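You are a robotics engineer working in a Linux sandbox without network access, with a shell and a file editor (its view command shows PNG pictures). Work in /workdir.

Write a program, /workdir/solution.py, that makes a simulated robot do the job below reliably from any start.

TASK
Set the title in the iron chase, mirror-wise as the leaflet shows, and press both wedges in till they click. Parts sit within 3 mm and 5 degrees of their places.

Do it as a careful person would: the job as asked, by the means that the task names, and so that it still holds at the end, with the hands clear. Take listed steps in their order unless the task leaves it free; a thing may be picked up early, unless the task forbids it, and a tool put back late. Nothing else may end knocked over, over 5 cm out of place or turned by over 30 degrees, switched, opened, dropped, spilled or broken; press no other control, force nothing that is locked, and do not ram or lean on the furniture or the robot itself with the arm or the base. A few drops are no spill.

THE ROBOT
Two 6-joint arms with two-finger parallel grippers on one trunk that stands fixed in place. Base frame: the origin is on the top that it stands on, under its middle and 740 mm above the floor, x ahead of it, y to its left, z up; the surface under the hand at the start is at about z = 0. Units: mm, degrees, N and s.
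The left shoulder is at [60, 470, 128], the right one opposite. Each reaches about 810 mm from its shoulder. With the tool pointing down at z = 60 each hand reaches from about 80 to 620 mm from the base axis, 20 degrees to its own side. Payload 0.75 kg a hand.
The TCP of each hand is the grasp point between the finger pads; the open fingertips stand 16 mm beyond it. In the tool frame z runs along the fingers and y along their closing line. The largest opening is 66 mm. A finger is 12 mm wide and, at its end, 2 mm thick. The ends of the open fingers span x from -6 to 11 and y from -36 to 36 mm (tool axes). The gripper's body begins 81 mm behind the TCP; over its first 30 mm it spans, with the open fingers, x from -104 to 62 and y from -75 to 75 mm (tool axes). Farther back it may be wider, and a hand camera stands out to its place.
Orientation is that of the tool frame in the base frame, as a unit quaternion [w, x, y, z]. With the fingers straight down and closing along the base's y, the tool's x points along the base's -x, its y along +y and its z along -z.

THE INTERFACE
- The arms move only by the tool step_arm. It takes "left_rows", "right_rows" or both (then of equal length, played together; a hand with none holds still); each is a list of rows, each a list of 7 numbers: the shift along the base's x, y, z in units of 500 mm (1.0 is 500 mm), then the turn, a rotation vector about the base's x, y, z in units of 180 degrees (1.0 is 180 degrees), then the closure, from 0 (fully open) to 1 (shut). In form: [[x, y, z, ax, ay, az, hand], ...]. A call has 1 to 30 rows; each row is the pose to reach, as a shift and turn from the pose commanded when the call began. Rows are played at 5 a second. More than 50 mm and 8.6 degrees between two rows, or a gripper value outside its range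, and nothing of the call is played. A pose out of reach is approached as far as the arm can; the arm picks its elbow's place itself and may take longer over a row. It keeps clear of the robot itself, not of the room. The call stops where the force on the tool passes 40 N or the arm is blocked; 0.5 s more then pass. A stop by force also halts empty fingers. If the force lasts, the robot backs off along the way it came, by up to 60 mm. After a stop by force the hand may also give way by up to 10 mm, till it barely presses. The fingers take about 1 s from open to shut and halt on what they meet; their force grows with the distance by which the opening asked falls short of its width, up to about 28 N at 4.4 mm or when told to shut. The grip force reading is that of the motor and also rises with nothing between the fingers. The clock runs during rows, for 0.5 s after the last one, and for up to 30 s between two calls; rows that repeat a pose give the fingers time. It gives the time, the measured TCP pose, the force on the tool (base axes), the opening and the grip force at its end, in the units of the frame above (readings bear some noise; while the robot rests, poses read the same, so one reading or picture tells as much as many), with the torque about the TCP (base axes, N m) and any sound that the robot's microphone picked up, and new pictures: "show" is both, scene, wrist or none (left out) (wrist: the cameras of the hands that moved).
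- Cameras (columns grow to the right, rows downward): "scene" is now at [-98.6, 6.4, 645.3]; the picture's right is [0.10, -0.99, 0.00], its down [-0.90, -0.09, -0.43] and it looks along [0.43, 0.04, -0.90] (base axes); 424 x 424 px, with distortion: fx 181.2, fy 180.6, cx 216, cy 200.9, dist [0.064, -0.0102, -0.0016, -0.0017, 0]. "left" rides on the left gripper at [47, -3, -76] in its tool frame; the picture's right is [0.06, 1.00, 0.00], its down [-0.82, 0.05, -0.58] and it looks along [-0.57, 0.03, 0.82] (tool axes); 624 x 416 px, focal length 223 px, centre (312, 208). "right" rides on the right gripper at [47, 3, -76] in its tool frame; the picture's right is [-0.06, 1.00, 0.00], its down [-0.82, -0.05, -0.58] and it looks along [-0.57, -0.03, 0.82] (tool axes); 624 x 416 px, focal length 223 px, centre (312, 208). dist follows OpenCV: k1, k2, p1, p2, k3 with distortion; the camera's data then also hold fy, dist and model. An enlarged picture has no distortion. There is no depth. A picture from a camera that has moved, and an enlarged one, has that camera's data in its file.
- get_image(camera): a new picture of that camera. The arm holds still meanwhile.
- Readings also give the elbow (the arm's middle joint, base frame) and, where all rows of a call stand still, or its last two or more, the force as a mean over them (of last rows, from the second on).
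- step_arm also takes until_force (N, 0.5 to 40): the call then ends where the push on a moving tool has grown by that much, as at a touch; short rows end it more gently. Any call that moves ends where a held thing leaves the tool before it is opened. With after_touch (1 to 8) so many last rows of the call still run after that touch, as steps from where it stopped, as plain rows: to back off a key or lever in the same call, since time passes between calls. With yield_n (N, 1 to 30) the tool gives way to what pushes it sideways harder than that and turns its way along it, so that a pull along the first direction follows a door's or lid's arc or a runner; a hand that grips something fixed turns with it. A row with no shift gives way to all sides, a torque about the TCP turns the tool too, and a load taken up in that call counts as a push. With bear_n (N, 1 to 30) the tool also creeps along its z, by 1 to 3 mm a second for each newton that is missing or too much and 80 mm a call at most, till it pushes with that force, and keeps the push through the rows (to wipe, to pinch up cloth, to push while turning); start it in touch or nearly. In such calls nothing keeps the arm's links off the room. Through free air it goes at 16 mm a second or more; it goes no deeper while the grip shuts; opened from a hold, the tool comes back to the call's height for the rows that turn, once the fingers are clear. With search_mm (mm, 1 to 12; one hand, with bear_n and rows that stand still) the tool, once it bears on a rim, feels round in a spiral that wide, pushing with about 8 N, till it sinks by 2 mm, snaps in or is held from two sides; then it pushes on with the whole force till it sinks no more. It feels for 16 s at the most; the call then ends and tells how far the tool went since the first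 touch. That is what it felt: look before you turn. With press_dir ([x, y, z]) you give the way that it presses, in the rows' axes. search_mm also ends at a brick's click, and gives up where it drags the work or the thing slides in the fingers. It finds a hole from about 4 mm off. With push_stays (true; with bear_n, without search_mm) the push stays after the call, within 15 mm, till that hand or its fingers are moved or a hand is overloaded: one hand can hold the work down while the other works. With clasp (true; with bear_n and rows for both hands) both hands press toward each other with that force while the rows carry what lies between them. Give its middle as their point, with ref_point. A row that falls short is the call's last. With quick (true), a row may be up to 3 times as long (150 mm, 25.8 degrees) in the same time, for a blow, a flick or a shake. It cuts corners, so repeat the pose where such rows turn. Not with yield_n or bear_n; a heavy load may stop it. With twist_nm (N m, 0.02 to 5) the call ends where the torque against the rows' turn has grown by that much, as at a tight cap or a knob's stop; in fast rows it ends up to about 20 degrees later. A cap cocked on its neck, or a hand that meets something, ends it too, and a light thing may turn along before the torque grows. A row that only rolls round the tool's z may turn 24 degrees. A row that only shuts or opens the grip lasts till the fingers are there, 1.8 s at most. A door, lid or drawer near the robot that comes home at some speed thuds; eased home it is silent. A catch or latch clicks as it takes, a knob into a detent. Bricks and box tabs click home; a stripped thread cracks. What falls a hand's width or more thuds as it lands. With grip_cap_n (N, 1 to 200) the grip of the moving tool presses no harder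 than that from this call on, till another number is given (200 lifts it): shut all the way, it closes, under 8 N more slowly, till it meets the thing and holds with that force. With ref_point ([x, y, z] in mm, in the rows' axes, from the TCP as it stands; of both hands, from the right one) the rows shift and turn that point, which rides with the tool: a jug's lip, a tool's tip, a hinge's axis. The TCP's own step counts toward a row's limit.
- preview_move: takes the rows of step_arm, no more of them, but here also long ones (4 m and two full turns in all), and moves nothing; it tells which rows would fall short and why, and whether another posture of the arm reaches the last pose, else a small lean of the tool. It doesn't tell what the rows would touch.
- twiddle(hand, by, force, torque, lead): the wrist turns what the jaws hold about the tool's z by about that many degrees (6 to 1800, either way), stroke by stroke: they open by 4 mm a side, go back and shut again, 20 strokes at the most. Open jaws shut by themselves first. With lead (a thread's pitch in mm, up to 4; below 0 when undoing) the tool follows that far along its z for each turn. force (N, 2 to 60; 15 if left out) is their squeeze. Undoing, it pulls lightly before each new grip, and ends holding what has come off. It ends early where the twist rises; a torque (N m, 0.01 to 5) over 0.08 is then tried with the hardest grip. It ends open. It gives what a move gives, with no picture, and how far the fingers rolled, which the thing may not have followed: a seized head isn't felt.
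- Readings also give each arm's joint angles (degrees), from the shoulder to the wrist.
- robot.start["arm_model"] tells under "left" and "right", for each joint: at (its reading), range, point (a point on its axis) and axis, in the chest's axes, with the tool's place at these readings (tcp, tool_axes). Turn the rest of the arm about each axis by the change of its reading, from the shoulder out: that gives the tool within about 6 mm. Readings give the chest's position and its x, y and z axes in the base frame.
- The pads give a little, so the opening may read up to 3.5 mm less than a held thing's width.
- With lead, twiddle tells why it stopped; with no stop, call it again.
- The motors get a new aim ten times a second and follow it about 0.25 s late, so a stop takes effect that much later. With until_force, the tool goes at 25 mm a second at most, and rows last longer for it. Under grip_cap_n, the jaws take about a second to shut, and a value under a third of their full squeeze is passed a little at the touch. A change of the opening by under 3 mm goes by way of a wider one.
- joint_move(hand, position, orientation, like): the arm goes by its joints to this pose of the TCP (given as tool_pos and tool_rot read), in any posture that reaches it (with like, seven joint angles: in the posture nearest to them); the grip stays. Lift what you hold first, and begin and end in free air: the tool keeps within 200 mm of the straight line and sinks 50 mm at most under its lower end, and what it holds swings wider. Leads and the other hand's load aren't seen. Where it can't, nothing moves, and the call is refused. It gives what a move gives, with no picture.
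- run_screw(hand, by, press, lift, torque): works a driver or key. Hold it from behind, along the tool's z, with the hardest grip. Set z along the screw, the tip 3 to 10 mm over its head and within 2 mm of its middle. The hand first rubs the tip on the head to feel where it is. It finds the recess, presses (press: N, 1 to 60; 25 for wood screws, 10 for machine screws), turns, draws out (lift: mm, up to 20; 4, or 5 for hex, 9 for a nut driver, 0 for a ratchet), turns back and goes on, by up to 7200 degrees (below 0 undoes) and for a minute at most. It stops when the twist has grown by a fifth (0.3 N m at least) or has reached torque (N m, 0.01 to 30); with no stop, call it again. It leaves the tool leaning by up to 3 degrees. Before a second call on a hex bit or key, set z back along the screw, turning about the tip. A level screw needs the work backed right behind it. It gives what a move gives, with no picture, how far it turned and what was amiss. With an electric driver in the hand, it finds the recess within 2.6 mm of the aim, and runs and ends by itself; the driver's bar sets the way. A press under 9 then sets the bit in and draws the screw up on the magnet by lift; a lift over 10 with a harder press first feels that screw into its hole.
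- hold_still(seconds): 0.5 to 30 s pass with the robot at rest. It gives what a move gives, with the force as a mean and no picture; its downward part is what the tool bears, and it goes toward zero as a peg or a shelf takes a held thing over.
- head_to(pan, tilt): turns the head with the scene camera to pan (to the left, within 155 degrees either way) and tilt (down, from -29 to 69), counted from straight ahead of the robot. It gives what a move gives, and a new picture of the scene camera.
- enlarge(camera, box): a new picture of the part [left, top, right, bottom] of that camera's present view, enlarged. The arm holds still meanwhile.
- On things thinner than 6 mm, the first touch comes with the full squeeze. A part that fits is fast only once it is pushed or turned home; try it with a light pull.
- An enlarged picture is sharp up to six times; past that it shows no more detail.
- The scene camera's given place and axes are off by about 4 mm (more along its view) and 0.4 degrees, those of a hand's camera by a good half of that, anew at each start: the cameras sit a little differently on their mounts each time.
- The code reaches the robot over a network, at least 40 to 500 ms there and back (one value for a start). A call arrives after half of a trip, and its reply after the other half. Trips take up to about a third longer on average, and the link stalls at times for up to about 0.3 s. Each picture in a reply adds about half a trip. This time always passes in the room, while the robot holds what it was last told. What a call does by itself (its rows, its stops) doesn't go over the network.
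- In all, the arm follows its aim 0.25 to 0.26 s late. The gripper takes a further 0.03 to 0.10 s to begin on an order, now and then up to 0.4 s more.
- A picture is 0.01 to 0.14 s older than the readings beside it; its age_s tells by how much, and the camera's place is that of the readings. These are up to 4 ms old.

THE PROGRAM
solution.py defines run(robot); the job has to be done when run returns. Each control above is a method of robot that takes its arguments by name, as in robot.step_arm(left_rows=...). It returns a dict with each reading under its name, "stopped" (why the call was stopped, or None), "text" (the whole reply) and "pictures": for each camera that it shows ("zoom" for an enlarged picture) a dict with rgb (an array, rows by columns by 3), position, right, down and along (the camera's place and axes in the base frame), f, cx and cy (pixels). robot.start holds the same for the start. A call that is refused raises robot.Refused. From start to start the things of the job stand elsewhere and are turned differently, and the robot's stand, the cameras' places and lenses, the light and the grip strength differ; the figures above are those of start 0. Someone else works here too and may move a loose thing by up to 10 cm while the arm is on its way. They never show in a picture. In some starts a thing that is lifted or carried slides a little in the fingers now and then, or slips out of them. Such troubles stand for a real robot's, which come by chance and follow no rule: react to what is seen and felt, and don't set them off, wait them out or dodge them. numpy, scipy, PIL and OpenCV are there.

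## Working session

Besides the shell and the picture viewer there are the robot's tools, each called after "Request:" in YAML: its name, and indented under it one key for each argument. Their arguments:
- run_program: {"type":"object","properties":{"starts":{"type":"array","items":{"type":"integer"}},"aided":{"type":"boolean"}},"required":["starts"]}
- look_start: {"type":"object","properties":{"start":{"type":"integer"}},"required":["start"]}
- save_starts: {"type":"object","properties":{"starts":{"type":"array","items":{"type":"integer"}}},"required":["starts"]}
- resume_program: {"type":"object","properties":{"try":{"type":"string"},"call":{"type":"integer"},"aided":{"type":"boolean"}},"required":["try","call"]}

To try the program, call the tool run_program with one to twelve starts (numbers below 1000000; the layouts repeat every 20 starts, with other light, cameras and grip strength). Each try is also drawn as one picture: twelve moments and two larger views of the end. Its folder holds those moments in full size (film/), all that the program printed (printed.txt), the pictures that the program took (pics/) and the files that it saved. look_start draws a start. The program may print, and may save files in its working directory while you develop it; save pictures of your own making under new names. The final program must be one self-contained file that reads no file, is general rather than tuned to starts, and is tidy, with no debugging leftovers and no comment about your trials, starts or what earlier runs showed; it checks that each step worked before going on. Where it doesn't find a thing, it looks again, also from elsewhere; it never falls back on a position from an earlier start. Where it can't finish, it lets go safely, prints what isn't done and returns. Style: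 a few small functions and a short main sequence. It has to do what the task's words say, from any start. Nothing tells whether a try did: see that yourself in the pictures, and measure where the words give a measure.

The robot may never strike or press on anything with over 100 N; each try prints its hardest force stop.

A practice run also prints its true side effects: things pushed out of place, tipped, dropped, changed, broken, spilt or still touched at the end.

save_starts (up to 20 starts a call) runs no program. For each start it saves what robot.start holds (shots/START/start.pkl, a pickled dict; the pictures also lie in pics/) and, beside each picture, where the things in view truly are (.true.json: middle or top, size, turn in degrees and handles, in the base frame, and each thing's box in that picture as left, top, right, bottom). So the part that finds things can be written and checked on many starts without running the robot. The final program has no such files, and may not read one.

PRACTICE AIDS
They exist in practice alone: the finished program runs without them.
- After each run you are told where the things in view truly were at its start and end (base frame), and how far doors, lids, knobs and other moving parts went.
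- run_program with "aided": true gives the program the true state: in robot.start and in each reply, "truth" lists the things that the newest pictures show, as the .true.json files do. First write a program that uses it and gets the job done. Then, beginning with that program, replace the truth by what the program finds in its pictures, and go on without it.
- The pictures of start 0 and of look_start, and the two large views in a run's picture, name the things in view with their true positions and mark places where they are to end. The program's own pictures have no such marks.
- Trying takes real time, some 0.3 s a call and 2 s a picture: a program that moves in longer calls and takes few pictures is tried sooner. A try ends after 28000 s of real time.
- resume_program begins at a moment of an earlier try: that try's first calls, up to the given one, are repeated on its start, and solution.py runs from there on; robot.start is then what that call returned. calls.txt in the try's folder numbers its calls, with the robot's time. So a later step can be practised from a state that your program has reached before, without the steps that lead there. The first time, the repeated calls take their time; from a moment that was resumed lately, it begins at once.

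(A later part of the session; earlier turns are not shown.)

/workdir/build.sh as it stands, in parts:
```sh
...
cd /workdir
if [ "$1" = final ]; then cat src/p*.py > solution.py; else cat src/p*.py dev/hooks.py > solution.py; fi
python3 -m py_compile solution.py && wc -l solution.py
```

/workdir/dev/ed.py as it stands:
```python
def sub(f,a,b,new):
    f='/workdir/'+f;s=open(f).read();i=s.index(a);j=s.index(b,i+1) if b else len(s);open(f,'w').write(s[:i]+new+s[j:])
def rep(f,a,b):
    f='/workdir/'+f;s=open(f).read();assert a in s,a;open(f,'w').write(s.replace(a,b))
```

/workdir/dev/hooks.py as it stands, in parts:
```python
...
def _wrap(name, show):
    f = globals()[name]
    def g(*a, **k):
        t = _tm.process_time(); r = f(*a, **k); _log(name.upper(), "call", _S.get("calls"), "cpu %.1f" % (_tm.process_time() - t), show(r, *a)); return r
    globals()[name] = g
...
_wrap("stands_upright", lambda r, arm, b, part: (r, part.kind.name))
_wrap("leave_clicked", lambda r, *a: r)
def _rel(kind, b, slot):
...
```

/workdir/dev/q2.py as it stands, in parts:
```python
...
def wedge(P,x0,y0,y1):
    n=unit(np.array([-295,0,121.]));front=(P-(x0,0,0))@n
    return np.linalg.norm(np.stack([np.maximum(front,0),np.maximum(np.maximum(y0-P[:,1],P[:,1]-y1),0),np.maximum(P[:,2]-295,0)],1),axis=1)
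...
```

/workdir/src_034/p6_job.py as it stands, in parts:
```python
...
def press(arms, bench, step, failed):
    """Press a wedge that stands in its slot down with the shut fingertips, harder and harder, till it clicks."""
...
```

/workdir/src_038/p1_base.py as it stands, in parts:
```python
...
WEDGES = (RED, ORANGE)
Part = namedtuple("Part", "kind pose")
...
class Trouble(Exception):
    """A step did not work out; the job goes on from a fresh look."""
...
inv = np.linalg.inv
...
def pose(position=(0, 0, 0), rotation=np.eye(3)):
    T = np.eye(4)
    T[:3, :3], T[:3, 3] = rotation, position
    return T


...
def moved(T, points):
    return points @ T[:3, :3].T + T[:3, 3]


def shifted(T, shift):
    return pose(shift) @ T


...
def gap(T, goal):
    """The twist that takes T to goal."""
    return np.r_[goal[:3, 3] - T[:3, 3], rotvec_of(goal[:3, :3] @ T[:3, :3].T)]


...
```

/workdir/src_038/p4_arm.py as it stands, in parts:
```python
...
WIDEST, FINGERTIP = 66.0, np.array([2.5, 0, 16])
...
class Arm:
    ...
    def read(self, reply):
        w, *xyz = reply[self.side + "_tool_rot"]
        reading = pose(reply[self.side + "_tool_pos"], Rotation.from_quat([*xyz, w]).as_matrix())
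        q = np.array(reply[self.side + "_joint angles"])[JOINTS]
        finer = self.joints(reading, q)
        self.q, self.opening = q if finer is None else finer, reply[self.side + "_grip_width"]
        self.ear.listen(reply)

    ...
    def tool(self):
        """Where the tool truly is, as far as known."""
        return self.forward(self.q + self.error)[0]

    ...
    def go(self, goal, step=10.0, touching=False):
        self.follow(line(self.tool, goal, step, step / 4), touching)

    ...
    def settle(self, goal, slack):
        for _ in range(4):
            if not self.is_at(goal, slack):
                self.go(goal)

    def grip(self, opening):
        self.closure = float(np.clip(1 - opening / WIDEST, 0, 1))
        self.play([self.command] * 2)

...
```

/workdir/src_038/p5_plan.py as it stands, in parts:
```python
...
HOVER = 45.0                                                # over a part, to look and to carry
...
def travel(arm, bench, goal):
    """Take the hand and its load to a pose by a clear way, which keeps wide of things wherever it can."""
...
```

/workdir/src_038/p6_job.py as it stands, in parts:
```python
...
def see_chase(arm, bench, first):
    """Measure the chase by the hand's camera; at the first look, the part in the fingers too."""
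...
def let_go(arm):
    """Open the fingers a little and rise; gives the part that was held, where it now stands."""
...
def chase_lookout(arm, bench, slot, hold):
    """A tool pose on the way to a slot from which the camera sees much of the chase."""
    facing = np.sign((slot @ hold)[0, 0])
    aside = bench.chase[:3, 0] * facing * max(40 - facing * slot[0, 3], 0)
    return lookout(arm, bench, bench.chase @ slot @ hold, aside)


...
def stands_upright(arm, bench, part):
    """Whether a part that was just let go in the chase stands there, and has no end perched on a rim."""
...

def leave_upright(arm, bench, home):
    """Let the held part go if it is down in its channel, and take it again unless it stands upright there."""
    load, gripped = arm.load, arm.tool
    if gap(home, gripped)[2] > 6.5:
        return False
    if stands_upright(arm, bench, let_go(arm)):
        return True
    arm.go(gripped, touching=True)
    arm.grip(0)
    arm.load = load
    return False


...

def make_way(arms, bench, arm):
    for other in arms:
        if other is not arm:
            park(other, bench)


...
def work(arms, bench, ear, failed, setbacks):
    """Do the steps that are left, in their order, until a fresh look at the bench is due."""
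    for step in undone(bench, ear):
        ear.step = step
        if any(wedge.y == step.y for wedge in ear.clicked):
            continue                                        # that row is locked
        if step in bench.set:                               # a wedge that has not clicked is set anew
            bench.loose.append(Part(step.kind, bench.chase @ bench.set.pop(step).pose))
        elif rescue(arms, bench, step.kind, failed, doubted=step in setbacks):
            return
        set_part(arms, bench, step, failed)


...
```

Request:
run_program:
  starts: [300,301,302,303,304,305,306,307,308,310,311,312]
  aided: true

```text
start 300: the program ran to its end; ended at 516 s after 489 calls; force stops 0; side effects: none; picture: runs/038_start300/film.png
truly, at the start (base frame, mm): iron chase middle [301.0, 1.0, 9.0], turned -178.0 degrees; letter m type middle [206.0, -116.0, 12.0], turned 74.0 degrees; letter u type middle [103.0, 127.0, 12.0], turned -96.0 degrees; letter b type middle [405.0, -217.0, 12.0], turned -53.0 degrees; letter l type middle [172.0, 89.0, 12.0], turned -72.0 degrees; letter a type middle [311.0, 399.0, 12.0], turned -150.0 degrees; rosette type middle [148.0, 17.0, 12.0], turned -90.0 degrees; wooden spacer middle [321.0, 187.0, 10.0], turned -51.0 degrees; wooden spacer middle [284.0, -178.0, 10.0], turned -70.0 degrees; red wedge middle [291.0, 125.0, 11.0], turned 5.0 degrees; orange wedge middle [464.0, 317.0, 11.0], turned 173.0 degrees; title leaflet middle [476.0, 41.0, 147.0], turned -90.0 degrees; green handle middle [375.0, -275.0, 45.0], turned -90.0 degrees; red handle middle [305.0, -275.0, 45.0], turned -90.0 degrees; blue handle middle [235.0, -275.0, 45.0], turned -90.0 degrees; white handle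 middle [335.0, -340.0, 45.0], turned -90.0 degrees
truly, at the end (base frame, mm): iron chase middle [301.0, 1.0, 9.0], turned -178.0 degrees; letter m type middle [359.0, -21.0, 20.0], turned -178.0 degrees; letter u type middle [332.0, -22.0, 20.0], turned -178.0 degrees; letter b type middle [308.0, -23.0, 20.0], turned -178.0 degrees; letter l type middle [286.0, -24.0, 20.0], turned -178.0 degrees; letter a type middle [261.0, -25.0, 20.0], turned -178.0 degrees; rosette type middle [309.0, 29.0, 20.0], turned 92.0 degrees; wooden spacer middle [346.0, 30.0, 18.0], turned 2.0 degrees; wooden spacer middle [272.0, 28.0, 18.0], turned 2.0 degrees; red wedge middle [238.0, -26.0, 19.0], turned -178.0 degrees; orange wedge middle [236.0, 26.0, 19.0], turned -177.0 degrees; yellow handle middle [235.0, -340.0, 45.0], turned -90.0 degrees; white handle middle [335.0, -340.0, 45.0], turned -90.0 degrees; iron tool stand middle [310.0, -520.0, 17.0], turned -90.0 degrees; ferrule middle [225.0, -465.0, 7.0], turned -90.0 degrees; ferrule middle [225.0, -410.0, 7.0], turned -90.0 degrees
The title is set, and both wedges have clicked.
VERDICT ok, worst 1.6 mm

start 301: the program ran to its end; ended at 644 s after 565 calls; force stops 0; side effects: none; picture: runs/038_start301/film.png
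truly, at the start (base frame, mm): iron chase middle [218.0, -41.0, 9.0], turned 1.0 degrees; letter m type middle [397.0, -263.0, 12.0], turned 84.0 degrees; letter u type middle [114.0, 240.0, 12.0], turned 91.0 degrees; letter b type middle [414.0, -208.0, 12.0], turned -17.0 degrees; letter l type middle [290.0, 320.0, 12.0], turned -150.0 degrees; letter a type middle [131.0, 151.0, 12.0], turned -157.0 degrees; rosette type middle [259.0, -180.0, 12.0], turned -176.0 degrees; wooden spacer middle [317.0, 72.0, 10.0], turned 86.0 degrees; wooden spacer middle [56.0, -230.0, 10.0], turned -82.0 degrees; red wedge middle [325.0, -166.0, 11.0], turned -162.0 degrees; orange wedge middle [250.0, 178.0, 11.0], turned 132.0 degrees; title leaflet middle [445.0, 70.0, 147.0], turned -91.0 degrees; green handle middle [375.0, -325.0, 45.0], turned -90.0 degrees; red handle middle [305.0, -325.0, 45.0], turned -90.0 degrees; blue handle middle [235.0, -325.0, 45.0], turned -90.0 degrees; white handle middle [335.0, -390.0, 45.0], turned -90.0 degrees
truly, at the end (base frame, mm): iron chase middle [218.0, -41.0, 9.0], turned 1.0 degrees; letter m type middle [161.0, -18.0, 20.0], turned 1.0 degrees; letter u type middle [188.0, -18.0, 20.0], turned 1.0 degrees; letter b type middle [212.0, -17.0, 20.0], turned 1.0 degrees; letter l type middle [233.0, -17.0, 20.0], turned 1.0 degrees; letter a type middle [258.0, -17.0, 20.0], turned 1.0 degrees; rosette type middle [209.0, -70.0, 20.0], turned -179.0 degrees; wooden spacer middle [247.0, -69.0, 18.0], turned 1.0 degrees; wooden spacer middle [172.0, -69.0, 18.0], turned -179.0 degrees; red wedge middle [281.0, -17.0, 19.0], turned -179.0 degrees; orange wedge middle [282.0, -69.0, 19.0], turned 1.0 degrees; yellow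 handle middle [235.0, -390.0, 45.0], turned -90.0 degrees; white handle middle [335.0, -390.0, 45.0], turned -90.0 degrees; red handle middle [305.0, -325.0, 45.0], turned -90.0 degrees; blue handle middle [235.0, -325.0, 45.0], turned -90.0 degrees; ferrule middle [225.0, -460.0, 7.0], turned -90.0 degrees
Looking again: the red wedge is not where it was
The title is set, and both wedges have clicked.
VERDICT ok, worst 2.0 mm

start 302: the program ran to its end; ended at 530 s after 451 calls; force stops 0; side effects: none; picture: runs/038_start302/film.png
truly, at the start (base frame, mm): iron chase middle [232.0, 26.0, 9.0], turned -145.0 degrees; letter m type middle [151.0, -213.0, 12.0], turned -4.0 degrees; letter u type middle [218.0, 200.0, 12.0], turned 114.0 degrees; letter b type middle [380.0, 132.0, 12.0], turned -20.0 degrees; letter l type middle [286.0, 169.0, 12.0], turned 37.0 degrees; letter a type middle [380.0, -8.0, 12.0], turned 104.0 degrees; rosette type middle [299.0, -202.0, 12.0], turned -41.0 degrees; wooden spacer middle [247.0, 337.0, 10.0], turned -44.0 degrees; wooden spacer middle [278.0, -131.0, 10.0], turned -51.0 degrees; red wedge middle [337.0, -102.0, 11.0], turned -59.0 degrees; orange wedge middle [308.0, 269.0, 11.0], turned 102.0 degrees; title leaflet middle [482.0, 0.0, 147.0], turned -90.0 degrees; green handle middle [375.0, -325.0, 45.0], turned -90.0 degrees; red handle middle [305.0, -325.0, 45.0], turned -90.0 degrees; blue handle middle [235.0, -325.0, 45.0], turned -90.0 degrees; white handle middle [335.0, -390.0, 45.0], turned -90.0 degrees
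truly, at the end (base frame, mm): iron chase middle [232.0, 26.0, 9.0], turned -145.0 degrees; letter m type middle [292.0, 39.0, 20.0], turned -145.0 degrees; letter u type middle [270.0, 23.0, 20.0], turned -145.0 degrees; letter b type middle [250.0, 9.0, 20.0], turned -145.0 degrees; letter l type middle [232.0, -3.0, 20.0], turned -145.0 degrees; letter a type middle [212.0, -17.0, 20.0], turned -145.0 degrees; rosette type middle [223.0, 54.0, 20.0], turned -55.0 degrees; wooden spacer middle [254.0, 76.0, 18.0], turned 35.0 degrees; wooden spacer middle [193.0, 33.0, 18.0], turned -145.0 degrees; red wedge middle [194.0, -30.0, 19.0], turned -145.0 degrees; orange wedge middle [164.0, 13.0, 19.0], turned -145.0 degrees; yellow handle middle [235.0, -390.0, 45.0], turned -90.0 degrees; white handle middle [335.0, -390.0, 45.0], turned -90.0 degrees; red handle middle [305.0, -325.0, 45.0], turned -90.0 degrees; blue handle middle [235.0, -325.0, 45.0], turned -90.0 degrees; ferrule middle [225.0, -460.0, 7.0], turned -90.0 degrees
Looking again: the letter L is not where it was
The title is set, and both wedges have clicked.
VERDICT ok, worst 1.5 mm

start 303: the program ran to its end; ended at 864 s after 719 calls; force stops 0; side effects: none; picture: runs/038_start303/film.png
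truly, at the start (base frame, mm): iron chase middle [311.0, 13.0, 9.0], turned 96.0 degrees; letter m type middle [132.0, -142.0, 12.0], turned 107.0 degrees; letter u type middle [266.0, 266.0, 12.0], turned 156.0 degrees; letter b type middle [130.0, -278.0, 12.0], turned -94.0 degrees; letter l type middle [46.0, 209.0, 12.0], turned -103.0 degrees; letter a type middle [174.0, -38.0, 12.0], turned -105.0 degrees; rosette type middle [375.0, -279.0, 12.0], turned 61.0 degrees; wooden spacer middle [246.0, 202.0, 10.0], turned -134.0 degrees; wooden spacer middle [212.0, -144.0, 10.0], turned -43.0 degrees; red wedge middle [78.0, -213.0, 11.0], turned 147.0 degrees; orange wedge middle [223.0, 98.0, 11.0], turned -179.0 degrees; title leaflet middle [488.0, 26.0, 147.0], turned -90.0 degrees; red handle middle [305.0, -325.0, 45.0], turned -90.0 degrees; green handle middle [375.0, -325.0, 45.0], turned -90.0 degrees; blue handle middle [235.0, -325.0, 45.0], turned -90.0 degrees; white handle middle [335.0, -390.0, 45.0], turned -90.0 degrees
truly, at the end (base frame, mm): iron chase middle [311.0, 13.0, 9.0], turned 96.0 degrees; letter m type middle [293.0, -47.0, 20.0], turned 96.0 degrees; letter u type middle [291.0, -20.0, 20.0], turned 96.0 degrees; letter b type middle [288.0, 4.0, 20.0], turned 96.0 degrees; letter l type middle [286.0, 26.0, 20.0], turned 96.0 degrees; letter a type middle [282.0, 50.0, 20.0], turned 97.0 degrees; rosette type middle [340.0, 7.0, 20.0], turned -83.0 degrees; wooden spacer middle [344.0, -29.0, 18.0], turned 97.0 degrees; wooden spacer middle [336.0, 44.0, 18.0], turned -83.0 degrees; red wedge middle [280.0, 73.0, 19.0], turned -84.0 degrees; orange wedge middle [331.0, 79.0, 19.0], turned -83.0 degrees; yellow handle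 middle [235.0, -390.0, 45.0], turned -90.0 degrees; white handle middle [335.0, -390.0, 45.0], turned -90.0 degrees; blue handle middle [235.0, -325.0, 45.0], turned -90.0 degrees; red handle middle [305.0, -325.0, 45.0], turned -90.0 degrees; ferrule middle [225.0, -460.0, 7.0], turned -90.0 degrees
Looking again: the red wedge does not go into its channel
The title is set, and both wedges have clicked.
VERDICT ok, worst 2.1 mm

start 304: the program ran to its end; ended at 588 s after 496 calls; force stops 0; side effects: none; picture: runs/038_start304/film.png
truly, at the start (base frame, mm): iron chase middle [190.0, -28.0, 9.0], turned 129.0 degrees; letter m type middle [34.0, -178.0, 12.0], turned 163.0 degrees; letter u type middle [215.0, 139.0, 12.0], turned 109.0 degrees; letter b type middle [337.0, -150.0, 12.0], turned -42.0 degrees; letter l type middle [301.0, 205.0, 12.0], turned -120.0 degrees; letter a type middle [151.0, 196.0, 12.0], turned -136.0 degrees; rosette type middle [300.0, -264.0, 12.0], turned -27.0 degrees; wooden spacer middle [351.0, 10.0, 10.0], turned 39.0 degrees; wooden spacer middle [133.0, -232.0, 10.0], turned -165.0 degrees; red wedge middle [350.0, -68.0, 11.0], turned -48.0 degrees; orange wedge middle [357.0, 121.0, 11.0], turned 51.0 degrees; title leaflet middle [476.0, 5.0, 147.0], turned -90.0 degrees; red handle middle [305.0, -325.0, 45.0], turned -90.0 degrees; green handle middle [375.0, -325.0, 45.0], turned -90.0 degrees; blue handle middle [235.0, -325.0, 45.0], turned -90.0 degrees; white handle middle [335.0, -390.0, 45.0], turned -90.0 degrees
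truly, at the end (base frame, mm): iron chase middle [190.0, -28.0, 9.0], turned 129.0 degrees; letter m type middle [208.0, -88.0, 20.0], turned 129.0 degrees; letter u type middle [190.0, -67.0, 20.0], turned 129.0 degrees; letter b type middle [176.0, -48.0, 20.0], turned 129.0 degrees; letter l type middle [162.0, -31.0, 20.0], turned 129.0 degrees; letter a type middle [146.0, -12.0, 20.0], turned 129.0 degrees; rosette type middle [218.0, -18.0, 20.0], turned 39.0 degrees; wooden spacer middle [195.0, 11.0, 18.0], turned -51.0 degrees; wooden spacer middle [241.0, -46.0, 18.0], turned -51.0 degrees; red wedge middle [132.0, 6.0, 19.0], turned -51.0 degrees; orange wedge middle [172.0, 39.0, 19.0], turned -51.0 degrees; yellow handle middle [235.0, -390.0, 45.0], turned -90.0 degrees; white handle middle [335.0, -390.0, 45.0], turned -90.0 degrees; blue handle middle [235.0, -325.0, 45.0], turned -90.0 degrees; red handle middle [305.0, -325.0, 45.0], turned -90.0 degrees; ferrule middle [225.0, -460.0, 7.0], turned -90.0 degrees
Looking again: the left arm was stopped
The title is set, and both wedges have clicked.
VERDICT ok, worst 2.2 mm

start 305: the program ran to its end; ended at 576 s after 551 calls; force stops 0; side effects: none; picture: runs/038_start305/film.png
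truly, at the start (base frame, mm): iron chase middle [308.0, -10.0, 9.0], turned -90.0 degrees; letter m type middle [288.0, -251.0, 12.0], turned -78.0 degrees; letter u type middle [349.0, 189.0, 12.0], turned 176.0 degrees; letter b type middle [185.0, -241.0, 12.0], turned -99.0 degrees; letter l type middle [335.0, 341.0, 12.0], turned 15.0 degrees; letter a type middle [260.0, 142.0, 12.0], turned -71.0 degrees; rosette type middle [280.0, -173.0, 12.0], turned -24.0 degrees; wooden spacer middle [251.0, 302.0, 10.0], turned -17.0 degrees; wooden spacer middle [130.0, -96.0, 10.0], turned -51.0 degrees; red wedge middle [351.0, -158.0, 11.0], turned -43.0 degrees; orange wedge middle [219.0, -27.0, 11.0], turned -60.0 degrees; title leaflet middle [482.0, 0.0, 147.0], turned -90.0 degrees; red handle middle [305.0, -325.0, 45.0], turned -90.0 degrees; green handle middle [375.0, -325.0, 45.0], turned -90.0 degrees; blue handle middle [235.0, -325.0, 45.0], turned -90.0 degrees; white handle middle [335.0, -390.0, 45.0], turned -90.0 degrees
truly, at the end (base frame, mm): iron chase middle [308.0, -10.0, 9.0], turned -90.0 degrees; letter m type middle [332.0, 48.0, 20.0], turned -90.0 degrees; letter u type middle [332.0, 21.0, 20.0], turned -90.0 degrees; letter b type middle [332.0, -3.0, 20.0], turned -90.0 degrees; letter l type middle [332.0, -25.0, 20.0], turned -90.0 degrees; letter a type middle [333.0, -50.0, 20.0], turned -90.0 degrees; rosette type middle [280.0, -1.0, 20.0], turned 0.0 degrees; wooden spacer middle [280.0, 36.0, 18.0], turned -90.0 degrees; wooden spacer middle [281.0, -38.0, 18.0], turned -90.0 degrees; red wedge middle [332.0, -73.0, 19.0], turned -90.0 degrees; orange wedge middle [280.0, -73.0, 19.0], turned 90.0 degrees; yellow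 handle middle [235.0, -390.0, 45.0], turned -90.0 degrees; white handle middle [335.0, -390.0, 45.0], turned -90.0 degrees; red handle middle [305.0, -325.0, 45.0], turned -90.0 degrees; blue handle middle [235.0, -325.0, 45.0], turned -90.0 degrees; ferrule middle [225.0, -460.0, 7.0], turned -90.0 degrees
Looking again: the orange wedge is not where it was
The title is set, and both wedges have clicked.
VERDICT ok, worst 2.4 mm

start 306: the program ran to its end; ended at 1006 s after 785 calls; force stops 0; side effects: none; picture: runs/038_start306/film.png
truly, at the start (base frame, mm): iron chase middle [295.0, 0.0, 9.0], turned -90.0 degrees; letter m type middle [167.0, 14.0, 12.0], turned -156.0 degrees; letter u type middle [471.0, 328.0, 12.0], turned -33.0 degrees; letter b type middle [334.0, -269.0, 12.0], turned -121.0 degrees; letter l type middle [379.0, -73.0, 12.0], turned -164.0 degrees; letter a type middle [344.0, 136.0, 12.0], turned -86.0 degrees; rosette type middle [278.0, -160.0, 12.0], turned 145.0 degrees; wooden spacer middle [230.0, 179.0, 10.0], turned 82.0 degrees; wooden spacer middle [55.0, -218.0, 10.0], turned -45.0 degrees; red wedge middle [130.0, 90.0, 11.0], turned -12.0 degrees; orange wedge middle [62.0, 81.0, 11.0], turned -41.0 degrees; title leaflet middle [482.0, 0.0, 147.0], turned -90.0 degrees; red handle middle [305.0, -325.0, 45.0], turned -90.0 degrees; green handle middle [375.0, -325.0, 45.0], turned -90.0 degrees; blue handle middle [235.0, -325.0, 45.0], turned -90.0 degrees; white handle middle [335.0, -390.0, 45.0], turned -90.0 degrees
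truly, at the end (base frame, mm): iron chase middle [295.0, 0.0, 9.0], turned -90.0 degrees; letter m type middle [319.0, 57.0, 20.0], turned -90.0 degrees; letter u type middle [319.0, 30.0, 20.0], turned -90.0 degrees; letter b type middle [319.0, 6.0, 20.0], turned -90.0 degrees; letter l type middle [319.0, -16.0, 20.0], turned -90.0 degrees; letter a type middle [319.0, -42.0, 20.0], turned -90.0 degrees; rosette type middle [267.0, 9.0, 20.0], turned 180.0 degrees; wooden spacer middle [267.0, 46.0, 18.0], turned 90.0 degrees; wooden spacer middle [267.0, -28.0, 18.0], turned -90.0 degrees; red wedge middle [319.0, -64.0, 19.0], turned 90.0 degrees; orange wedge middle [267.0, -64.0, 19.0], turned -90.0 degrees; yellow handle middle [235.0, -390.0, 45.0], turned -90.0 degrees; white handle middle [335.0, -390.0, 45.0], turned -90.0 degrees; red handle middle [305.0, -325.0, 45.0], turned -90.0 degrees; blue handle middle [235.0, -325.0, 45.0], turned -90.0 degrees; ferrule middle [225.0, -460.0, 7.0], turned -90.0 degrees
Looking again: the letter L is not seen in the fingers
Looking again: the right arm was stopped
Looking again: the right arm was stopped
The title is set, and both wedges have clicked.
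VERDICT ok, worst 1.4 mm

start 307: the program ran to its end; ended at 632 s after 506 calls; force stops 0; side effects: none; picture: runs/038_start307/film.png
truly, at the start (base frame, mm): iron chase middle [288.0, 99.0, 9.0], turned -93.0 degrees; letter m type middle [321.0, -125.0, 12.0], turned -18.0 degrees; letter u type middle [322.0, 324.0, 12.0], turned 169.0 degrees; letter b type middle [176.0, 180.0, 12.0], turned -27.0 degrees; letter l type middle [313.0, 392.0, 12.0], turned -62.0 degrees; letter a type middle [330.0, -30.0, 12.0], turned -24.0 degrees; rosette type middle [161.0, -35.0, 12.0], turned -6.0 degrees; wooden spacer middle [239.0, 277.0, 10.0], turned 119.0 degrees; wooden spacer middle [58.0, -89.0, 10.0], turned -59.0 degrees; red wedge middle [389.0, 98.0, 11.0], turned -121.0 degrees; orange wedge middle [307.0, 247.0, 11.0], turned -21.0 degrees; tool leaflet middle [482.0, -470.0, 147.0], turned -90.0 degrees; iron tool stand middle [310.0, -470.0, 17.0], turned -90.0 degrees; white handle middle [335.0, -290.0, 45.0], turned -90.0 degrees; star head middle [343.0, -670.0, 34.0], turned -90.0 degrees; ferrule middle [225.0, -470.0, 7.0], turned -90.0 degrees
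truly, at the end (base frame, mm): iron chase middle [288.0, 99.0, 9.0], turned -93.0 degrees; letter m type middle [315.0, 155.0, 20.0], turned -93.0 degrees; letter u type middle [314.0, 128.0, 20.0], turned -93.0 degrees; letter b type middle [312.0, 104.0, 20.0], turned -93.0 degrees; letter l type middle [311.0, 82.0, 20.0], turned -93.0 degrees; letter a type middle [310.0, 58.0, 20.0], turned -93.0 degrees; rosette type middle [261.0, 109.0, 20.0], turned 87.0 degrees; wooden spacer middle [263.0, 146.0, 18.0], turned 87.0 degrees; wooden spacer middle [259.0, 71.0, 18.0], turned -93.0 degrees; red wedge middle [309.0, 34.0, 19.0], turned 88.0 degrees; orange wedge middle [257.0, 37.0, 19.0], turned -93.0 degrees; iron tool stand middle [310.0, -470.0, 17.0], turned -90.0 degrees; ferrule middle [225.0, -470.0, 7.0], turned -90.0 degrees; ferrule middle [225.0, -415.0, 7.0], turned -90.0 degrees; tool leaflet middle [482.0, -470.0, 147.0], turned -90.0 degrees; ferrule middle [225.0, -525.0, 7.0], turned -90.0 degrees
Looking again: the left arm was stopped
The title is set, and both wedges have clicked.
VERDICT ok, worst 1.9 mm

start 308: the program ran to its end; ended at 673 s after 452 calls; force stops 0; side effects: none; picture: runs/038_start308/film.png
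truly, at the start (base frame, mm): iron chase middle [121.0, 118.0, 9.0], turned 98.0 degrees; letter m type middle [356.0, 7.0, 12.0], turned 147.0 degrees; letter u type middle [210.0, -14.0, 12.0], turned -105.0 degrees; letter b type middle [380.0, 198.0, 12.0], turned 62.0 degrees; letter l type middle [361.0, 317.0, 12.0], turned -41.0 degrees; letter a type middle [258.0, 351.0, 12.0], turned -38.0 degrees; rosette type middle [101.0, -155.0, 12.0], turned 21.0 degrees; wooden spacer middle [377.0, 126.0, 10.0], turned -147.0 degrees; wooden spacer middle [270.0, 103.0, 10.0], turned 24.0 degrees; red wedge middle [310.0, -40.0, 11.0], turned -100.0 degrees; orange wedge middle [242.0, 177.0, 11.0], turned -136.0 degrees; tool leaflet middle [484.0, -470.0, 148.0], turned -90.0 degrees; iron tool stand middle [310.0, -470.0, 17.0], turned -90.0 degrees; white handle middle [335.0, -290.0, 45.0], turned -90.0 degrees; ferrule middle [225.0, -470.0, 7.0], turned -90.0 degrees; star head middle [343.0, -670.0, 34.0], turned -90.0 degrees
truly, at the end (base frame, mm): iron chase middle [121.0, 118.0, 9.0], turned 98.0 degrees; letter m type middle [105.0, 58.0, 20.0], turned 98.0 degrees; letter u type middle [102.0, 85.0, 20.0], turned 98.0 degrees; letter b type middle [98.0, 108.0, 20.0], turned 98.0 degrees; letter l type middle [95.0, 130.0, 20.0], turned 98.0 degrees; letter a type middle [91.0, 154.0, 20.0], turned 98.0 degrees; rosette type middle [150.0, 113.0, 20.0], turned 98.0 degrees; wooden spacer middle [155.0, 76.0, 18.0], turned -82.0 degrees; wooden spacer middle [145.0, 150.0, 18.0], turned -82.0 degrees; red wedge middle [88.0, 178.0, 19.0], turned -82.0 degrees; orange wedge middle [140.0, 185.0, 19.0], turned 98.0 degrees; iron tool stand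 middle [310.0, -470.0, 17.0], turned -90.0 degrees; tool leaflet middle [482.0, -470.0, 147.0], turned -90.0 degrees; ferrule middle [225.0, -415.0, 7.0], turned -90.0 degrees; ferrule middle [225.0, -470.0, 7.0], turned -90.0 degrees; ferrule middle [225.0, -360.0, 7.0], turned -90.0 degrees
The title is set, and both wedges have clicked.
VERDICT ok, worst 2.0 mm

start 310: the program ran to its end; ended at 472 s after 446 calls; force stops 0; side effects: none; picture: runs/038_start310/film.png
truly, at the start (base frame, mm): iron chase middle [228.0, 22.0, 9.0], turned -172.0 degrees; letter m type middle [90.0, 82.0, 12.0], turned -105.0 degrees; letter u type middle [264.0, 134.0, 12.0], turned -162.0 degrees; letter b type middle [203.0, 163.0, 12.0], turned -180.0 degrees; letter l type middle [121.0, 230.0, 12.0], turned 103.0 degrees; letter a type middle [103.0, -141.0, 12.0], turned -19.0 degrees; rosette type middle [204.0, -132.0, 12.0], turned 157.0 degrees; wooden spacer middle [159.0, 341.0, 10.0], turned 164.0 degrees; wooden spacer middle [288.0, -189.0, 10.0], turned 81.0 degrees; red wedge middle [118.0, -217.0, 11.0], turned -121.0 degrees; orange wedge middle [241.0, 196.0, 11.0], turned -12.0 degrees; title leaflet middle [416.0, 28.0, 147.0], turned -94.0 degrees; red handle middle [255.0, -275.0, 45.0], turned -90.0 degrees; green handle middle [325.0, -275.0, 45.0], turned -90.0 degrees; blue handle middle [185.0, -275.0, 45.0], turned -90.0 degrees; white handle middle [285.0, -340.0, 45.0], turned -90.0 degrees
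truly, at the end (base frame, mm): iron chase middle [228.0, 22.0, 9.0], turned -172.0 degrees; letter m type middle [288.0, 6.0, 20.0], turned -172.0 degrees; letter u type middle [262.0, 2.0, 20.0], turned -172.0 degrees; letter b type middle [238.0, 0.0, 20.0], turned -172.0 degrees; letter l type middle [216.0, -4.0, 20.0], turned -172.0 degrees; letter a type middle [191.0, -7.0, 20.0], turned -172.0 degrees; rosette type middle [233.0, 52.0, 20.0], turned -82.0 degrees; wooden spacer middle [197.0, 46.0, 18.0], turned -172.0 degrees; wooden spacer middle [270.0, 57.0, 18.0], turned 8.0 degrees; red wedge middle [169.0, -10.0, 19.0], turned 8.0 degrees; orange wedge middle [162.0, 41.0, 19.0], turned 8.0 degrees; tool leaflet middle [432.0, -520.0, 147.0], turned -90.0 degrees; white handle middle [285.0, -340.0, 45.0], turned -90.0 degrees; iron tool stand middle [260.0, -520.0, 17.0], turned -90.0 degrees; yellow handle middle [185.0, -340.0, 45.0], turned -90.0 degrees; ferrule middle [175.0, -465.0, 7.0], turned -90.0 degrees
The title is set, and both wedges have clicked.
VERDICT ok, worst 2.0 mm

start 311: the program ran to its end; ended at 501 s after 460 calls; force stops 0; side effects: none; picture: runs/038_start311/film.png
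truly, at the start (base frame, mm): iron chase middle [307.0, 164.0, 9.0], turned -71.0 degrees; letter m type middle [289.0, -4.0, 12.0], turned 128.0 degrees; letter u type middle [358.0, 322.0, 12.0], turned -148.0 degrees; letter b type middle [203.0, -107.0, 12.0], turned 91.0 degrees; letter l type middle [174.0, 185.0, 12.0], turned 173.0 degrees; letter a type middle [234.0, 308.0, 12.0], turned 164.0 degrees; rosette type middle [309.0, -169.0, 12.0], turned 25.0 degrees; wooden spacer middle [258.0, 360.0, 10.0], turned -177.0 degrees; wooden spacer middle [155.0, -22.0, 10.0], turned -169.0 degrees; red wedge middle [140.0, 67.0, 11.0], turned -131.0 degrees; orange wedge middle [211.0, 30.0, 11.0], turned -15.0 degrees; title leaflet middle [472.0, -6.0, 147.0], turned -89.0 degrees; green handle middle [375.0, -275.0, 45.0], turned -90.0 degrees; red handle middle [305.0, -275.0, 45.0], turned -90.0 degrees; blue handle middle [235.0, -275.0, 45.0], turned -90.0 degrees; white handle middle [335.0, -340.0, 45.0], turned -90.0 degrees
truly, at the end (base frame, mm): iron chase middle [307.0, 164.0, 9.0], turned -71.0 degrees; letter m type middle [311.0, 225.0, 20.0], turned -71.0 degrees; letter u type middle [320.0, 199.0, 20.0], turned -71.0 degrees; letter b type middle [328.0, 177.0, 20.0], turned -71.0 degrees; letter l type middle [335.0, 155.0, 20.0], turned -71.0 degrees; letter a type middle [343.0, 132.0, 20.0], turned -71.0 degrees; rosette type middle [278.0, 163.0, 20.0], turned -71.0 degrees; wooden spacer middle [290.0, 128.0, 18.0], turned 109.0 degrees; wooden spacer middle [266.0, 198.0, 18.0], turned 109.0 degrees; red wedge middle [350.0, 111.0, 19.0], turned -71.0 degrees; orange wedge middle [301.0, 95.0, 19.0], turned -71.0 degrees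; yellow handle middle [235.0, -340.0, 45.0], turned -90.0 degrees; white handle middle [335.0, -340.0, 45.0], turned -90.0 degrees; iron tool stand middle [310.0, -520.0, 17.0], turned -90.0 degrees; ferrule middle [225.0, -410.0, 7.0], turned -90.0 degrees; ferrule middle [225.0, -465.0, 7.0], turned -90.0 degrees
The title is set, and both wedges have clicked.
VERDICT ok, worst 1.3 mm

start 312: the program ran to its end; ended at 760 s after 590 calls; force stops 0; side effects: none; picture: runs/038_start312/film.png
truly, at the start (base frame, mm): iron chase middle [321.0, -2.0, 9.0], turned -89.0 degrees; letter m type middle [199.0, -91.0, 12.0], turned -94.0 degrees; letter u type middle [492.0, 271.0, 12.0], turned 130.0 degrees; letter b type middle [270.0, -121.0, 12.0], turned -87.0 degrees; letter l type middle [189.0, 131.0, 12.0], turned -44.0 degrees; letter a type middle [364.0, 179.0, 12.0], turned 145.0 degrees; rosette type middle [164.0, -210.0, 12.0], turned -52.0 degrees; wooden spacer middle [252.0, 276.0, 10.0], turned 114.0 degrees; wooden spacer middle [166.0, 19.0, 10.0], turned -82.0 degrees; red wedge middle [276.0, -230.0, 11.0], turned -31.0 degrees; orange wedge middle [352.0, 241.0, 11.0], turned 55.0 degrees; title leaflet middle [469.0, -34.0, 147.0], turned -92.0 degrees; green handle middle [375.0, -325.0, 45.0], turned -90.0 degrees; red handle middle [305.0, -325.0, 45.0], turned -90.0 degrees; blue handle middle [235.0, -325.0, 45.0], turned -90.0 degrees; white handle middle [335.0, -390.0, 45.0], turned -90.0 degrees
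truly, at the end (base frame, mm): iron chase middle [321.0, -2.0, 9.0], turned -89.0 degrees; letter m type middle [343.0, 56.0, 20.0], turned -89.0 degrees; letter u type middle [344.0, 29.0, 20.0], turned -89.0 degrees; letter b type middle [345.0, 5.0, 20.0], turned -89.0 degrees; letter l type middle [346.0, -17.0, 20.0], turned -89.0 degrees; letter a type middle [346.0, -41.0, 20.0], turned -89.0 degrees; rosette type middle [293.0, 7.0, 20.0], turned 1.0 degrees; wooden spacer middle [293.0, -30.0, 18.0], turned 91.0 degrees; wooden spacer middle [292.0, 44.0, 18.0], turned -89.0 degrees; red wedge middle [346.0, -64.0, 19.0], turned -89.0 degrees; orange wedge middle [295.0, -66.0, 19.0], turned -88.0 degrees; yellow handle middle [235.0, -390.0, 45.0], turned -90.0 degrees; white handle middle [335.0, -390.0, 45.0], turned -90.0 degrees; red handle middle [305.0, -325.0, 45.0], turned -90.0 degrees; blue handle middle [235.0, -325.0, 45.0], turned -90.0 degrees; ferrule middle [225.0, -460.0, 7.0], turned -90.0 degrees
Looking again: the left arm was stopped
Looking again: the letter A is not where it was
The title is set, and both wedges have clicked.
VERDICT ok, worst 2.2 mm
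```

```bash
cd /workdir; grep -h "REPLY" runs/038_*/log.txt | grep -v "'heard': 'snap'}" | cut -c1-170; grep -v -E "preview|  fit" runs/038_start303/log.txt | grep -A60 "CHOOSE.*red wedge" | grep -E "SEE_CHASE|LEAVE|PICK|PRINT|REPLY|touch|INSERT|CHOOSE" | cut -c1-150 | head -36
```

```text
 429.0 REPLY step_arm None {'heard': 'pop'}
 106.5 REPLY step_arm stopped in row 8 (left hand): the held thing left the tool; the commanded pose is now the measured one {'stopped in row 8 (left hand)': 'the held th
 202.5 REPLY step_arm stopped in row 1 (right hand): the held thing left the tool; the commanded pose is now the measured one {'stopped in row 1 (right hand)': 'the held 
 288.9 REPLY step_arm stopped in row 6 (right hand): the held thing left the tool; the commanded pose is now the measured one {'stopped in row 6 (right hand)': 'the held 
 289.7 REPLY joint_move stopped (right hand): the held thing left the tool; the commanded pose is now the measured one {'stopped (right hand)': 'the held thing left the t
 143.7 REPLY step_arm stopped in row 6 (left hand): the held thing left the tool; the commanded pose is now the measured one {'stopped in row 6 (left hand)': 'the held th
 307.4 REPLY step_arm stopped in row 8 (left hand): the held thing left the tool; the commanded pose is now the measured one {'stopped in row 8 (left hand)': 'the held th
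 280.6 CHOOSE call 138 cpu 2.1 ('red wedge', 'right', 0, -12, 'margin', 8, array([  84.9, -214.3]), 'direct')
 310.7 PICK call 151 cpu 1.7 ('held', array([-2. , -0.2, -1.3,  0. , -0.3,  0. ]), 'err', array([-0.7, -0.4, -0.1, -0.2, -0.3,  2.5]))
 315.6 SEE_CHASE call 153 cpu 0.6 est [-39.4  27.   62.5] yaw 2.2 true [-40.5  26.4  62. ] yaw 3.0
 322.2 SEE_CHASE call 156 cpu 0.3 est [71.9 25.  32.4] yaw -0.4 true [71.1 25.7 33. ] yaw 0.0
 324.6   move right n 3 to [287.2  67.1  51.5] miss [-2.3  1.2 -3.7 -0.3  0.1  0.1] touch trim [0.04, 0.25] w 28.9
 332.3   move right n 5 to [287.2  67.1  33.5] miss [-0.4  0.4  3.7  0.3 -0.2 -0.1] touch trim [-0.04, 0.14] w 28.9
 332.3 SEE_CHASE call 163 cpu 0.2 est [64.3 23.9 19.4] yaw -0.1 true [62.9 24.6 20. ] yaw 1.0
 334.4   move right n 2 to [287.1  67.2  44.6] miss [ 0.2  0.9  0.9  0.2  0.1 -0. ] touch trim [-0.04, 0.14] w 28.9
 336.5   move right n 5 to [287.1  67.2  28.6] miss [ 0.7  1.3 10.   0.6 -0.2 -0.1] touch trim [-0.04, 0.14] w 28.9
 338.1   move right n 2 to [287.1  67.2  33.6] miss [ 0.6  1.2  5.   0.6 -0.1 -0.1] touch trim [-0.04, 0.14] w 28.9
 339.7   move right n 2 to [287.1  67.2  44.6] miss [ 0.6  0.8  2.1 -0.  -0.   0.3] touch trim [-0.04, 0.14] w 28.9
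 342.1   move right n 6 to [287.1  67.2  23.6] miss [ 0.8  1.3 16.2  1.   0.2 -0.1] touch trim [-0.04, 0.14] w 28.9
 343.7   move right n 2 to [287.1  67.2  33.6] miss [ 0.8  1.1  5.8  0.8  0.1 -0.1] touch trim [-0.04, 0.14] w 28.9
 345.3   move right n 2 to [287.1  67.2  44.6] miss [ 0.  -0.7 -0.1 -0.1  0.1  0.1] touch trim [-0.04, 0.14] w 28.9
 347.9   move right n 7 to [287.1  67.2  18.6] miss [ 0.6  1.2 19.9  1.1 -0.1 -0.3] touch trim [-0.04, 0.14] w 28.9
 349.7   move right n 2 to [287.1  67.2  33.6] miss [ 0.6  1.2  4.9  0.6  0.1 -0.2] touch trim [-0.04, 0.14] w 28.9
 349.7 LEAVE_CLICKED call 172 cpu 0.5 False
 355.4 SEE_CHASE call 175 cpu 0.6 est [-40.1  25.9  65. ] yaw -0.0 true [-40.6  25.4  64. ] yaw 0.0
 363.3 SEE_CHASE call 179 cpu 0.3 est [73.9 24.2 31.5] yaw -0.1 true [73.1 25.5 31. ] yaw 1.0
 365.6   move right n 3 to [287.1  68.1  51.2] miss [-2.9  1.7 -1.5 -0.   0.1  0.2] touch trim [-0.13, 0.35] w 28.9
 373.6   move right n 6 to [287.   68.1  32.2] miss [-0.1 -0.5  5.   0.4 -0.3  0.1] touch trim [-0.14, 0.33] w 28.9
 373.6 SEE_CHASE call 186 cpu 0.2 est [64.2 23.8 19.7] yaw 0.1 true [63.9 24.5 20. ] yaw 1.0
 375.6   move right n 2 to [287.1  67.4  44.2] miss [-0.5 -0.4 -0.6  0.1  0.  -0.2] touch trim [-0.14, 0.33] w 28.9
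 377.6   move right n 4 to [287.1  67.4  28.2] miss [ 0.5  0.1  8.2  0.7 -0.2 -0.2] touch trim [-0.14, 0.33] w 28.9
 379.0   move right n 1 to [287.1  67.4  33.2] miss [ 0.5  0.2  3.2  0.5 -0.  -0. ] touch trim [-0.14, 0.33] w 28.9
 380.5   move right n 2 to [287.1  67.4  44.2] miss [ 0.  -0.2 -2.7 -0.   0.1  0.1] touch trim [-0.14, 0.33] w 28.9
 382.7   move right n 5 to [287.1  67.4  23.2] miss [ 0.6  0.4 13.2  0.9 -0.3 -0.1] touch trim [-0.14, 0.33] w 28.9
 384.1   move right n 1 to [287.1  67.4  33.2] miss [ 0.6  0.1  3.2  0.4 -0.4 -0.1] touch trim [-0.14, 0.33] w 28.9
 385.7   move right n 2 to [287.1  67.4  44.2] miss [-0.5 -0.6  1.2  0.3 -0.1 -0.3] touch trim [-0.14, 0.33] w 28.9
 388.3   move right n 7 to [287.1  67.4  18.2] miss [ 0.1  0.3 18.3  1.1 -0.2 -0.3] touch trim [-0.14, 0.33] w 29.0
 389.8   move right n 2 to [287.1  67.4  33.2] miss [ 0.1  0.4  3.4  0.7 -0.2 -0.1] touch trim [-0.14, 0.33] w 28.9
 389.8 LEAVE_CLICKED call 195 cpu 0.4 False
 395.6 SEE_CHASE call 198 cpu 0.5 est [-40.2  25.3  64.6] yaw 0.4 true [-40.7  24.4  64. ] yaw 1.0
 551.5 CHOOSE call 270 cpu 1.5 ('red wedge', 'left', 0, 0, 'margin', 8, array([198.,   2.]), 'direct')
 599.3 PICK call 281 cpu 1.5 ('held', array([-0.4,  0.4, -0.1,  0. , -0.7, -0.1]), 'err', array([-1.3, -0.2, -0.2,  3. , -0.5,  1.3]))
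 605.0 SEE_CHASE call 283 cpu 0.5 est [62.9 21.9 65.5] yaw 177.4 true [62.7 22.6 64. ] yaw 178.0
```

```bash
cd /workdir; grep -v -E "preview" runs/038_start303/log.txt | awk '$1>300 && $1<316 || $1>395 && $1<470' | grep -E "held|SEE_CHASE|LEAVE|PICK|PRINT|REPLY|touch|INSERT|CHOOSE" | cut -c1-150 | head -40; grep "fingers" runs/038_start303/log.txt | head -2; grep -E "  fit" runs/038_start303/log.txt | awk '$1>330 && $1<375' | cut -c1-100
```

```text
 310.7   fit 48 red wedge held sup 1.00 doubt [0.3 0.2 0.4] chg [-0.7  0.7 -0.6  0.1  0.1 -0. ]
 310.7 PICK call 151 cpu 1.7 ('held', array([-2. , -0.2, -1.3,  0. , -0.3,  0. ]), 'err', array([-0.7, -0.4, -0.1, -0.2, -0.3,  2.5]))
 315.6   fit 49 red wedge held sup 1.00 doubt [0.4 0.2 0.5] chg [-0.  -0.6  0.4 -0.8 -0.1 -0. ]
 315.6 SEE_CHASE call 153 cpu 0.6 est [-39.4  27.   62.5] yaw 2.2 true [-40.5  26.4  62. ] yaw 3.0
 395.6   fit 57 red wedge held sup 1.00 doubt [0.4 0.2 0.4] chg [-0.  -0.  -0.3 -0.2  0.1 -0.1]
 395.6 SEE_CHASE call 198 cpu 0.5 est [-40.2  25.3  64.6] yaw 0.4 true [-40.7  24.4  64. ] yaw 1.0
 403.2 SEE_CHASE call 202 cpu 0.2 est [75.9 24.  33.4] yaw -0.4 true [75.  24.3 33. ] yaw 0.0
 405.6   move right n 3 to [287.2  69.3  51.5] miss [-3.1  0.3 -2.8 -0.6  0.2 -0.1] touch trim [0.24, -0.14] w 28.9
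 412.2   move right n 6 to [287.2  69.3  31.5] miss [ 0.6 -0.8  8.7  0.2  0.3 -0.1] touch trim [0.15, -0.16] w 28.9
 412.2 SEE_CHASE call 208 cpu 0.2 est [63.9 23.5 20. ] yaw -0.2 true [63.9 24.5 20. ] yaw 1.0
 414.3   move right n 2 to [287.2  67.8  44.7] miss [ 0.9  1.  -0.1  0.  -0.1 -0.1] touch trim [0.15, -0.16] w 28.9
 416.3   move right n 4 to [287.2  67.8  28.7] miss [ 1.1  0.9 10.5  0.3  0.2 -0.4] touch trim [0.15, -0.16] w 28.9
 417.9   move right n 2 to [287.2  67.8  33.7] miss [ 0.5 -0.1  0.6  0.1  0.3 -0.3] touch trim [0.15, -0.16] w 28.9
 419.7   move right n 3 to [287.2  67.8  44.7] miss [ 1.2 -0.2 -1.3 -0.1 -0.1 -0.1] touch trim [0.15, -0.16] w 28.9
 421.9   move right n 5 to [287.2  67.8  23.7] miss [ 0.5  0.3 10.4  0.3 -0.  -0.3] touch trim [0.15, -0.16] w 28.9
 423.2   move right n 1 to [287.2  67.8  33.7] miss [ 0.6  0.4  0.5 -0.2 -0.1 -0.1] touch trim [0.15, -0.16] w 28.9
 425.1   move right n 3 to [287.2  67.8  44.7] miss [-0.5 -0.4 -1.6 -0.2  0.1  0.1] touch trim [0.15, -0.16] w 28.9
 427.7 REPLY step_arm None {'heard': 'snap'}
 427.7   move right n 7 to [287.2  67.8  18.7] miss [ 0.5  0.3 15.6  0.4 -0.2 -0.2] touch trim [0.15, -0.16] w 28.9
 429.0 REPLY step_arm None {'heard': 'pop'}
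 429.0   move right n 1 to [287.2  67.8  33.7] miss [ 0.6  0.5  0.7 -0.2  0.1  0.1] touch trim [0.15, -0.16] w 28.9
 429.0 LEAVE_CLICKED call 217 cpu 0.5 False
 434.8   fit 61 red wedge held sup 1.00 doubt [0.4 0.2 0.5] chg [-0.1  0.1 -0.4 -0.6 -0.  -0. ]
 434.8 SEE_CHASE call 220 cpu 0.5 est [-39.7  26.   66.1] yaw 0.2 true [-40.6  25.4  66. ] yaw 1.0
 442.9 SEE_CHASE call 224 cpu 0.3 est [79.4 23.6 29.6] yaw -0.1 true [78.9 23.9 29. ] yaw 1.0
 445.5   move right n 4 to [287.4  69.9  51.8] miss [-3.3  1.3 -4.5 -0.4  0.6  0.2] touch trim [0.42, -0.38] w 28.9
 453.1   move right n 5 to [287.4  69.9  30.8] miss [ 1.3 -0.5 11.5  0.3 -0.   0.1] touch trim [0.09, -0.34] w 28.9
 453.1 SEE_CHASE call 231 cpu 0.2 est [65.5 22.9 24.2] yaw 0.0 true [64.8 23.4 24. ] yaw 1.0
 455.2   move right n 1 to [287.7  67.9  44.8] miss [-0.7 -0.6 -5.2 -0.7  0.4  0.1] touch trim [0.09, -0.34] w 28.9
 457.0   move right n 3 to [287.7  67.9  28.8] miss [ 0.   1.   9.5 -0.   0.3 -0.2] touch trim [0.09, -0.34] w 28.9
 458.6   move right n 2 to [287.7  67.9  33.8] miss [ 0.   0.8  4.6  0.3  0.2 -0.1] touch trim [0.09, -0.34] w 28.9
 460.2   move right n 2 to [287.7  67.9  44.8] miss [ 1.2  1.8  1.3  0.2 -0.2 -0. ] touch trim [0.09, -0.34] w 28.9
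 462.6   move right n 6 to [287.7  67.9  23.8] miss [ 0.7  1.4 18.5  1.1 -0.3 -0.1] touch trim [0.09, -0.34] w 28.9
 464.3   move right n 3 to [287.7  67.9  33.8] miss [ 0.4  1.2  8.2  0.5 -0.   0.2] touch trim [0.09, -0.34] w 28.9
 465.7   move right n 1 to [287.7  67.9  44.8] miss [ 1.5  2.7  3.7  0.6 -0.2 -0.2] touch trim [0.09, -0.34] w 28.9
 468.6   move right n 8 to [287.7  67.9  18.8] miss [ 1.7  2.9 25.1  1.8 -0.4 -0.1] touch trim [0.09, -0.34] w 28.9
   0.0 fingers 1.0 [ 1.1 -0.6 -0.1]
   1.2 fingers 1.0 [-0.7  0.3 -2.4]
 332.3   fit 52 chase  sup 0.94 doubt [0.4 0.2 0.2] chg [-0.4 -0.   0.3 -0.   0.1 -0.1]
 355.4   fit 53 red wedge held sup 1.00 doubt [0.4 0.2 0.4] chg [ 0.1 -0.3  0.2 -0.3  0.  -0. ]
 355.4   fit 54 chase  sup 0.95 doubt [0.1 0.1 0.2] chg [-0.3  0.1 -1.4  0.   0.1 -0.2]
 363.3   fit 55 chase  sup 0.97 doubt [0.3 0.3 0.3] chg [ 1.   0.5  1.3  0.1 -0.2  0.3]
 373.6   fit 56 chase  sup 0.94 doubt [0.3 0.2 0.2] chg [-0.2 -0.2  0.3 -0.   0.   0. ]
```

```bash
cd /workdir; cat > /tmp/e.py <<'EOF'
exec(open('dev/ed.py').read())
f='src/p6_job.py'
sub(f,'def leave_upright','def make_way','''def press(arm, step, wedge):
    """Press a wedge down with the shut fingertips, harder and harder, till it has clicked."""
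    touch = pose(moved(wedge.pose, Z * wedge.kind.size[2] / 2), arm.tool[:3, :3]) @ pose(-FINGERTIP)
    arm.grip(0)
    for depth in (8, 14, 20):
        arm.settle(shifted(touch, Z * 10), slack=1.5)
        arm.go(shifted(touch, -Z * depth), step=4, touching=True)
        if step in arm.ear.clicked:
            return arm.go(shifted(touch, Z * 30))
    raise Trouble(f"the {step.kind.name} is not heard to click")


def leave(arm, bench, step):
    """Let the held part go in its channel. A wedge is pressed home; any other part is taken again
    unless it stands upright. Gives whether it stays."""
    load, gripped = arm.load, arm.tool
    part = let_go(arm)
    if step.kind in WEDGES:
        press(arm, step, part)
    elif not stands_upright(arm, bench, part):
        arm.go(gripped, touching=True)
        arm.grip(0)
        arm.load = load
    return arm.load is None


def insert(arm, bench, step, slot):
    """Lower the held part past its neighbour, close up the row just over the channel, and set it in."""
    def aim(aside, up):
        return bench.chase @ shifted(slot, (aside, 0, up)) @ inv(arm.load.pose)

    push = 6 if step.kind in WEDGES else 3
    for attempt in range(4):
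        travel(arm, bench, chase_lookout(arm, bench, slot, inv(arm.load.pose)))
        see_chase(arm, bench, first=True)
        arm.settle(aim(8 + 3 * attempt, 33), slack=2)
        arm.go(aim(8 + 3 * attempt, 15), step=6)
        see_chase(arm, bench, first=False)
        arm.go(aim(0.7 * attempt, 15), step=4, touching=True)
        arm.settle(aim(0.7 * attempt, 15), slack=1)
        arm.go(aim(0.7 * attempt, -push - attempt), step=4, touching=True)
        see_chase(arm, bench, first=False)
        if gap(aim(0, 0), arm.tool)[2] < 6.5 and leave(arm, bench, step):
            bench.set[step] = Part(step.kind, slot)
            return
        arm.go(shifted(arm.tool, Z * HOVER), step=6)
    raise Trouble(f"the {step.kind.name} does not go into its channel")


''')
rep(f,"# a wedge that has not clicked is set anew","# a wedge that was not heard to click is set anew")
rep('dev/hooks.py','_wrap("leave_clicked", lambda r, *a: r)','_wrap("press", lambda r, *a: "")')
EOF
python3 /tmp/e.py; ./build.sh; grep -n "INSERT" runs/038_start303/log.txt | sed -n 5p | cut -c1-60;  awk '$2>277 && $2<283' runs/038_start303/calls.txt; awk '$2>329 && $2<335' runs/038_start303/calls.txt
```

```text
1565 solution.py
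163: 280.6 INSERT call 138 cpu 3.0 ('true [ 0.  -0.1  0.5]',
230 278.6 s step_arm
231 278.9 s preview_move
232 280.6 s step_arm
233 280.9 s enlarge
276 330.1 s step_arm
277 330.3 s preview_move
278 332.3 s step_arm
279 332.5 s enlarge
280 333.0 s preview_move
281 334.4 s step_arm
282 334.6 s preview_move
```

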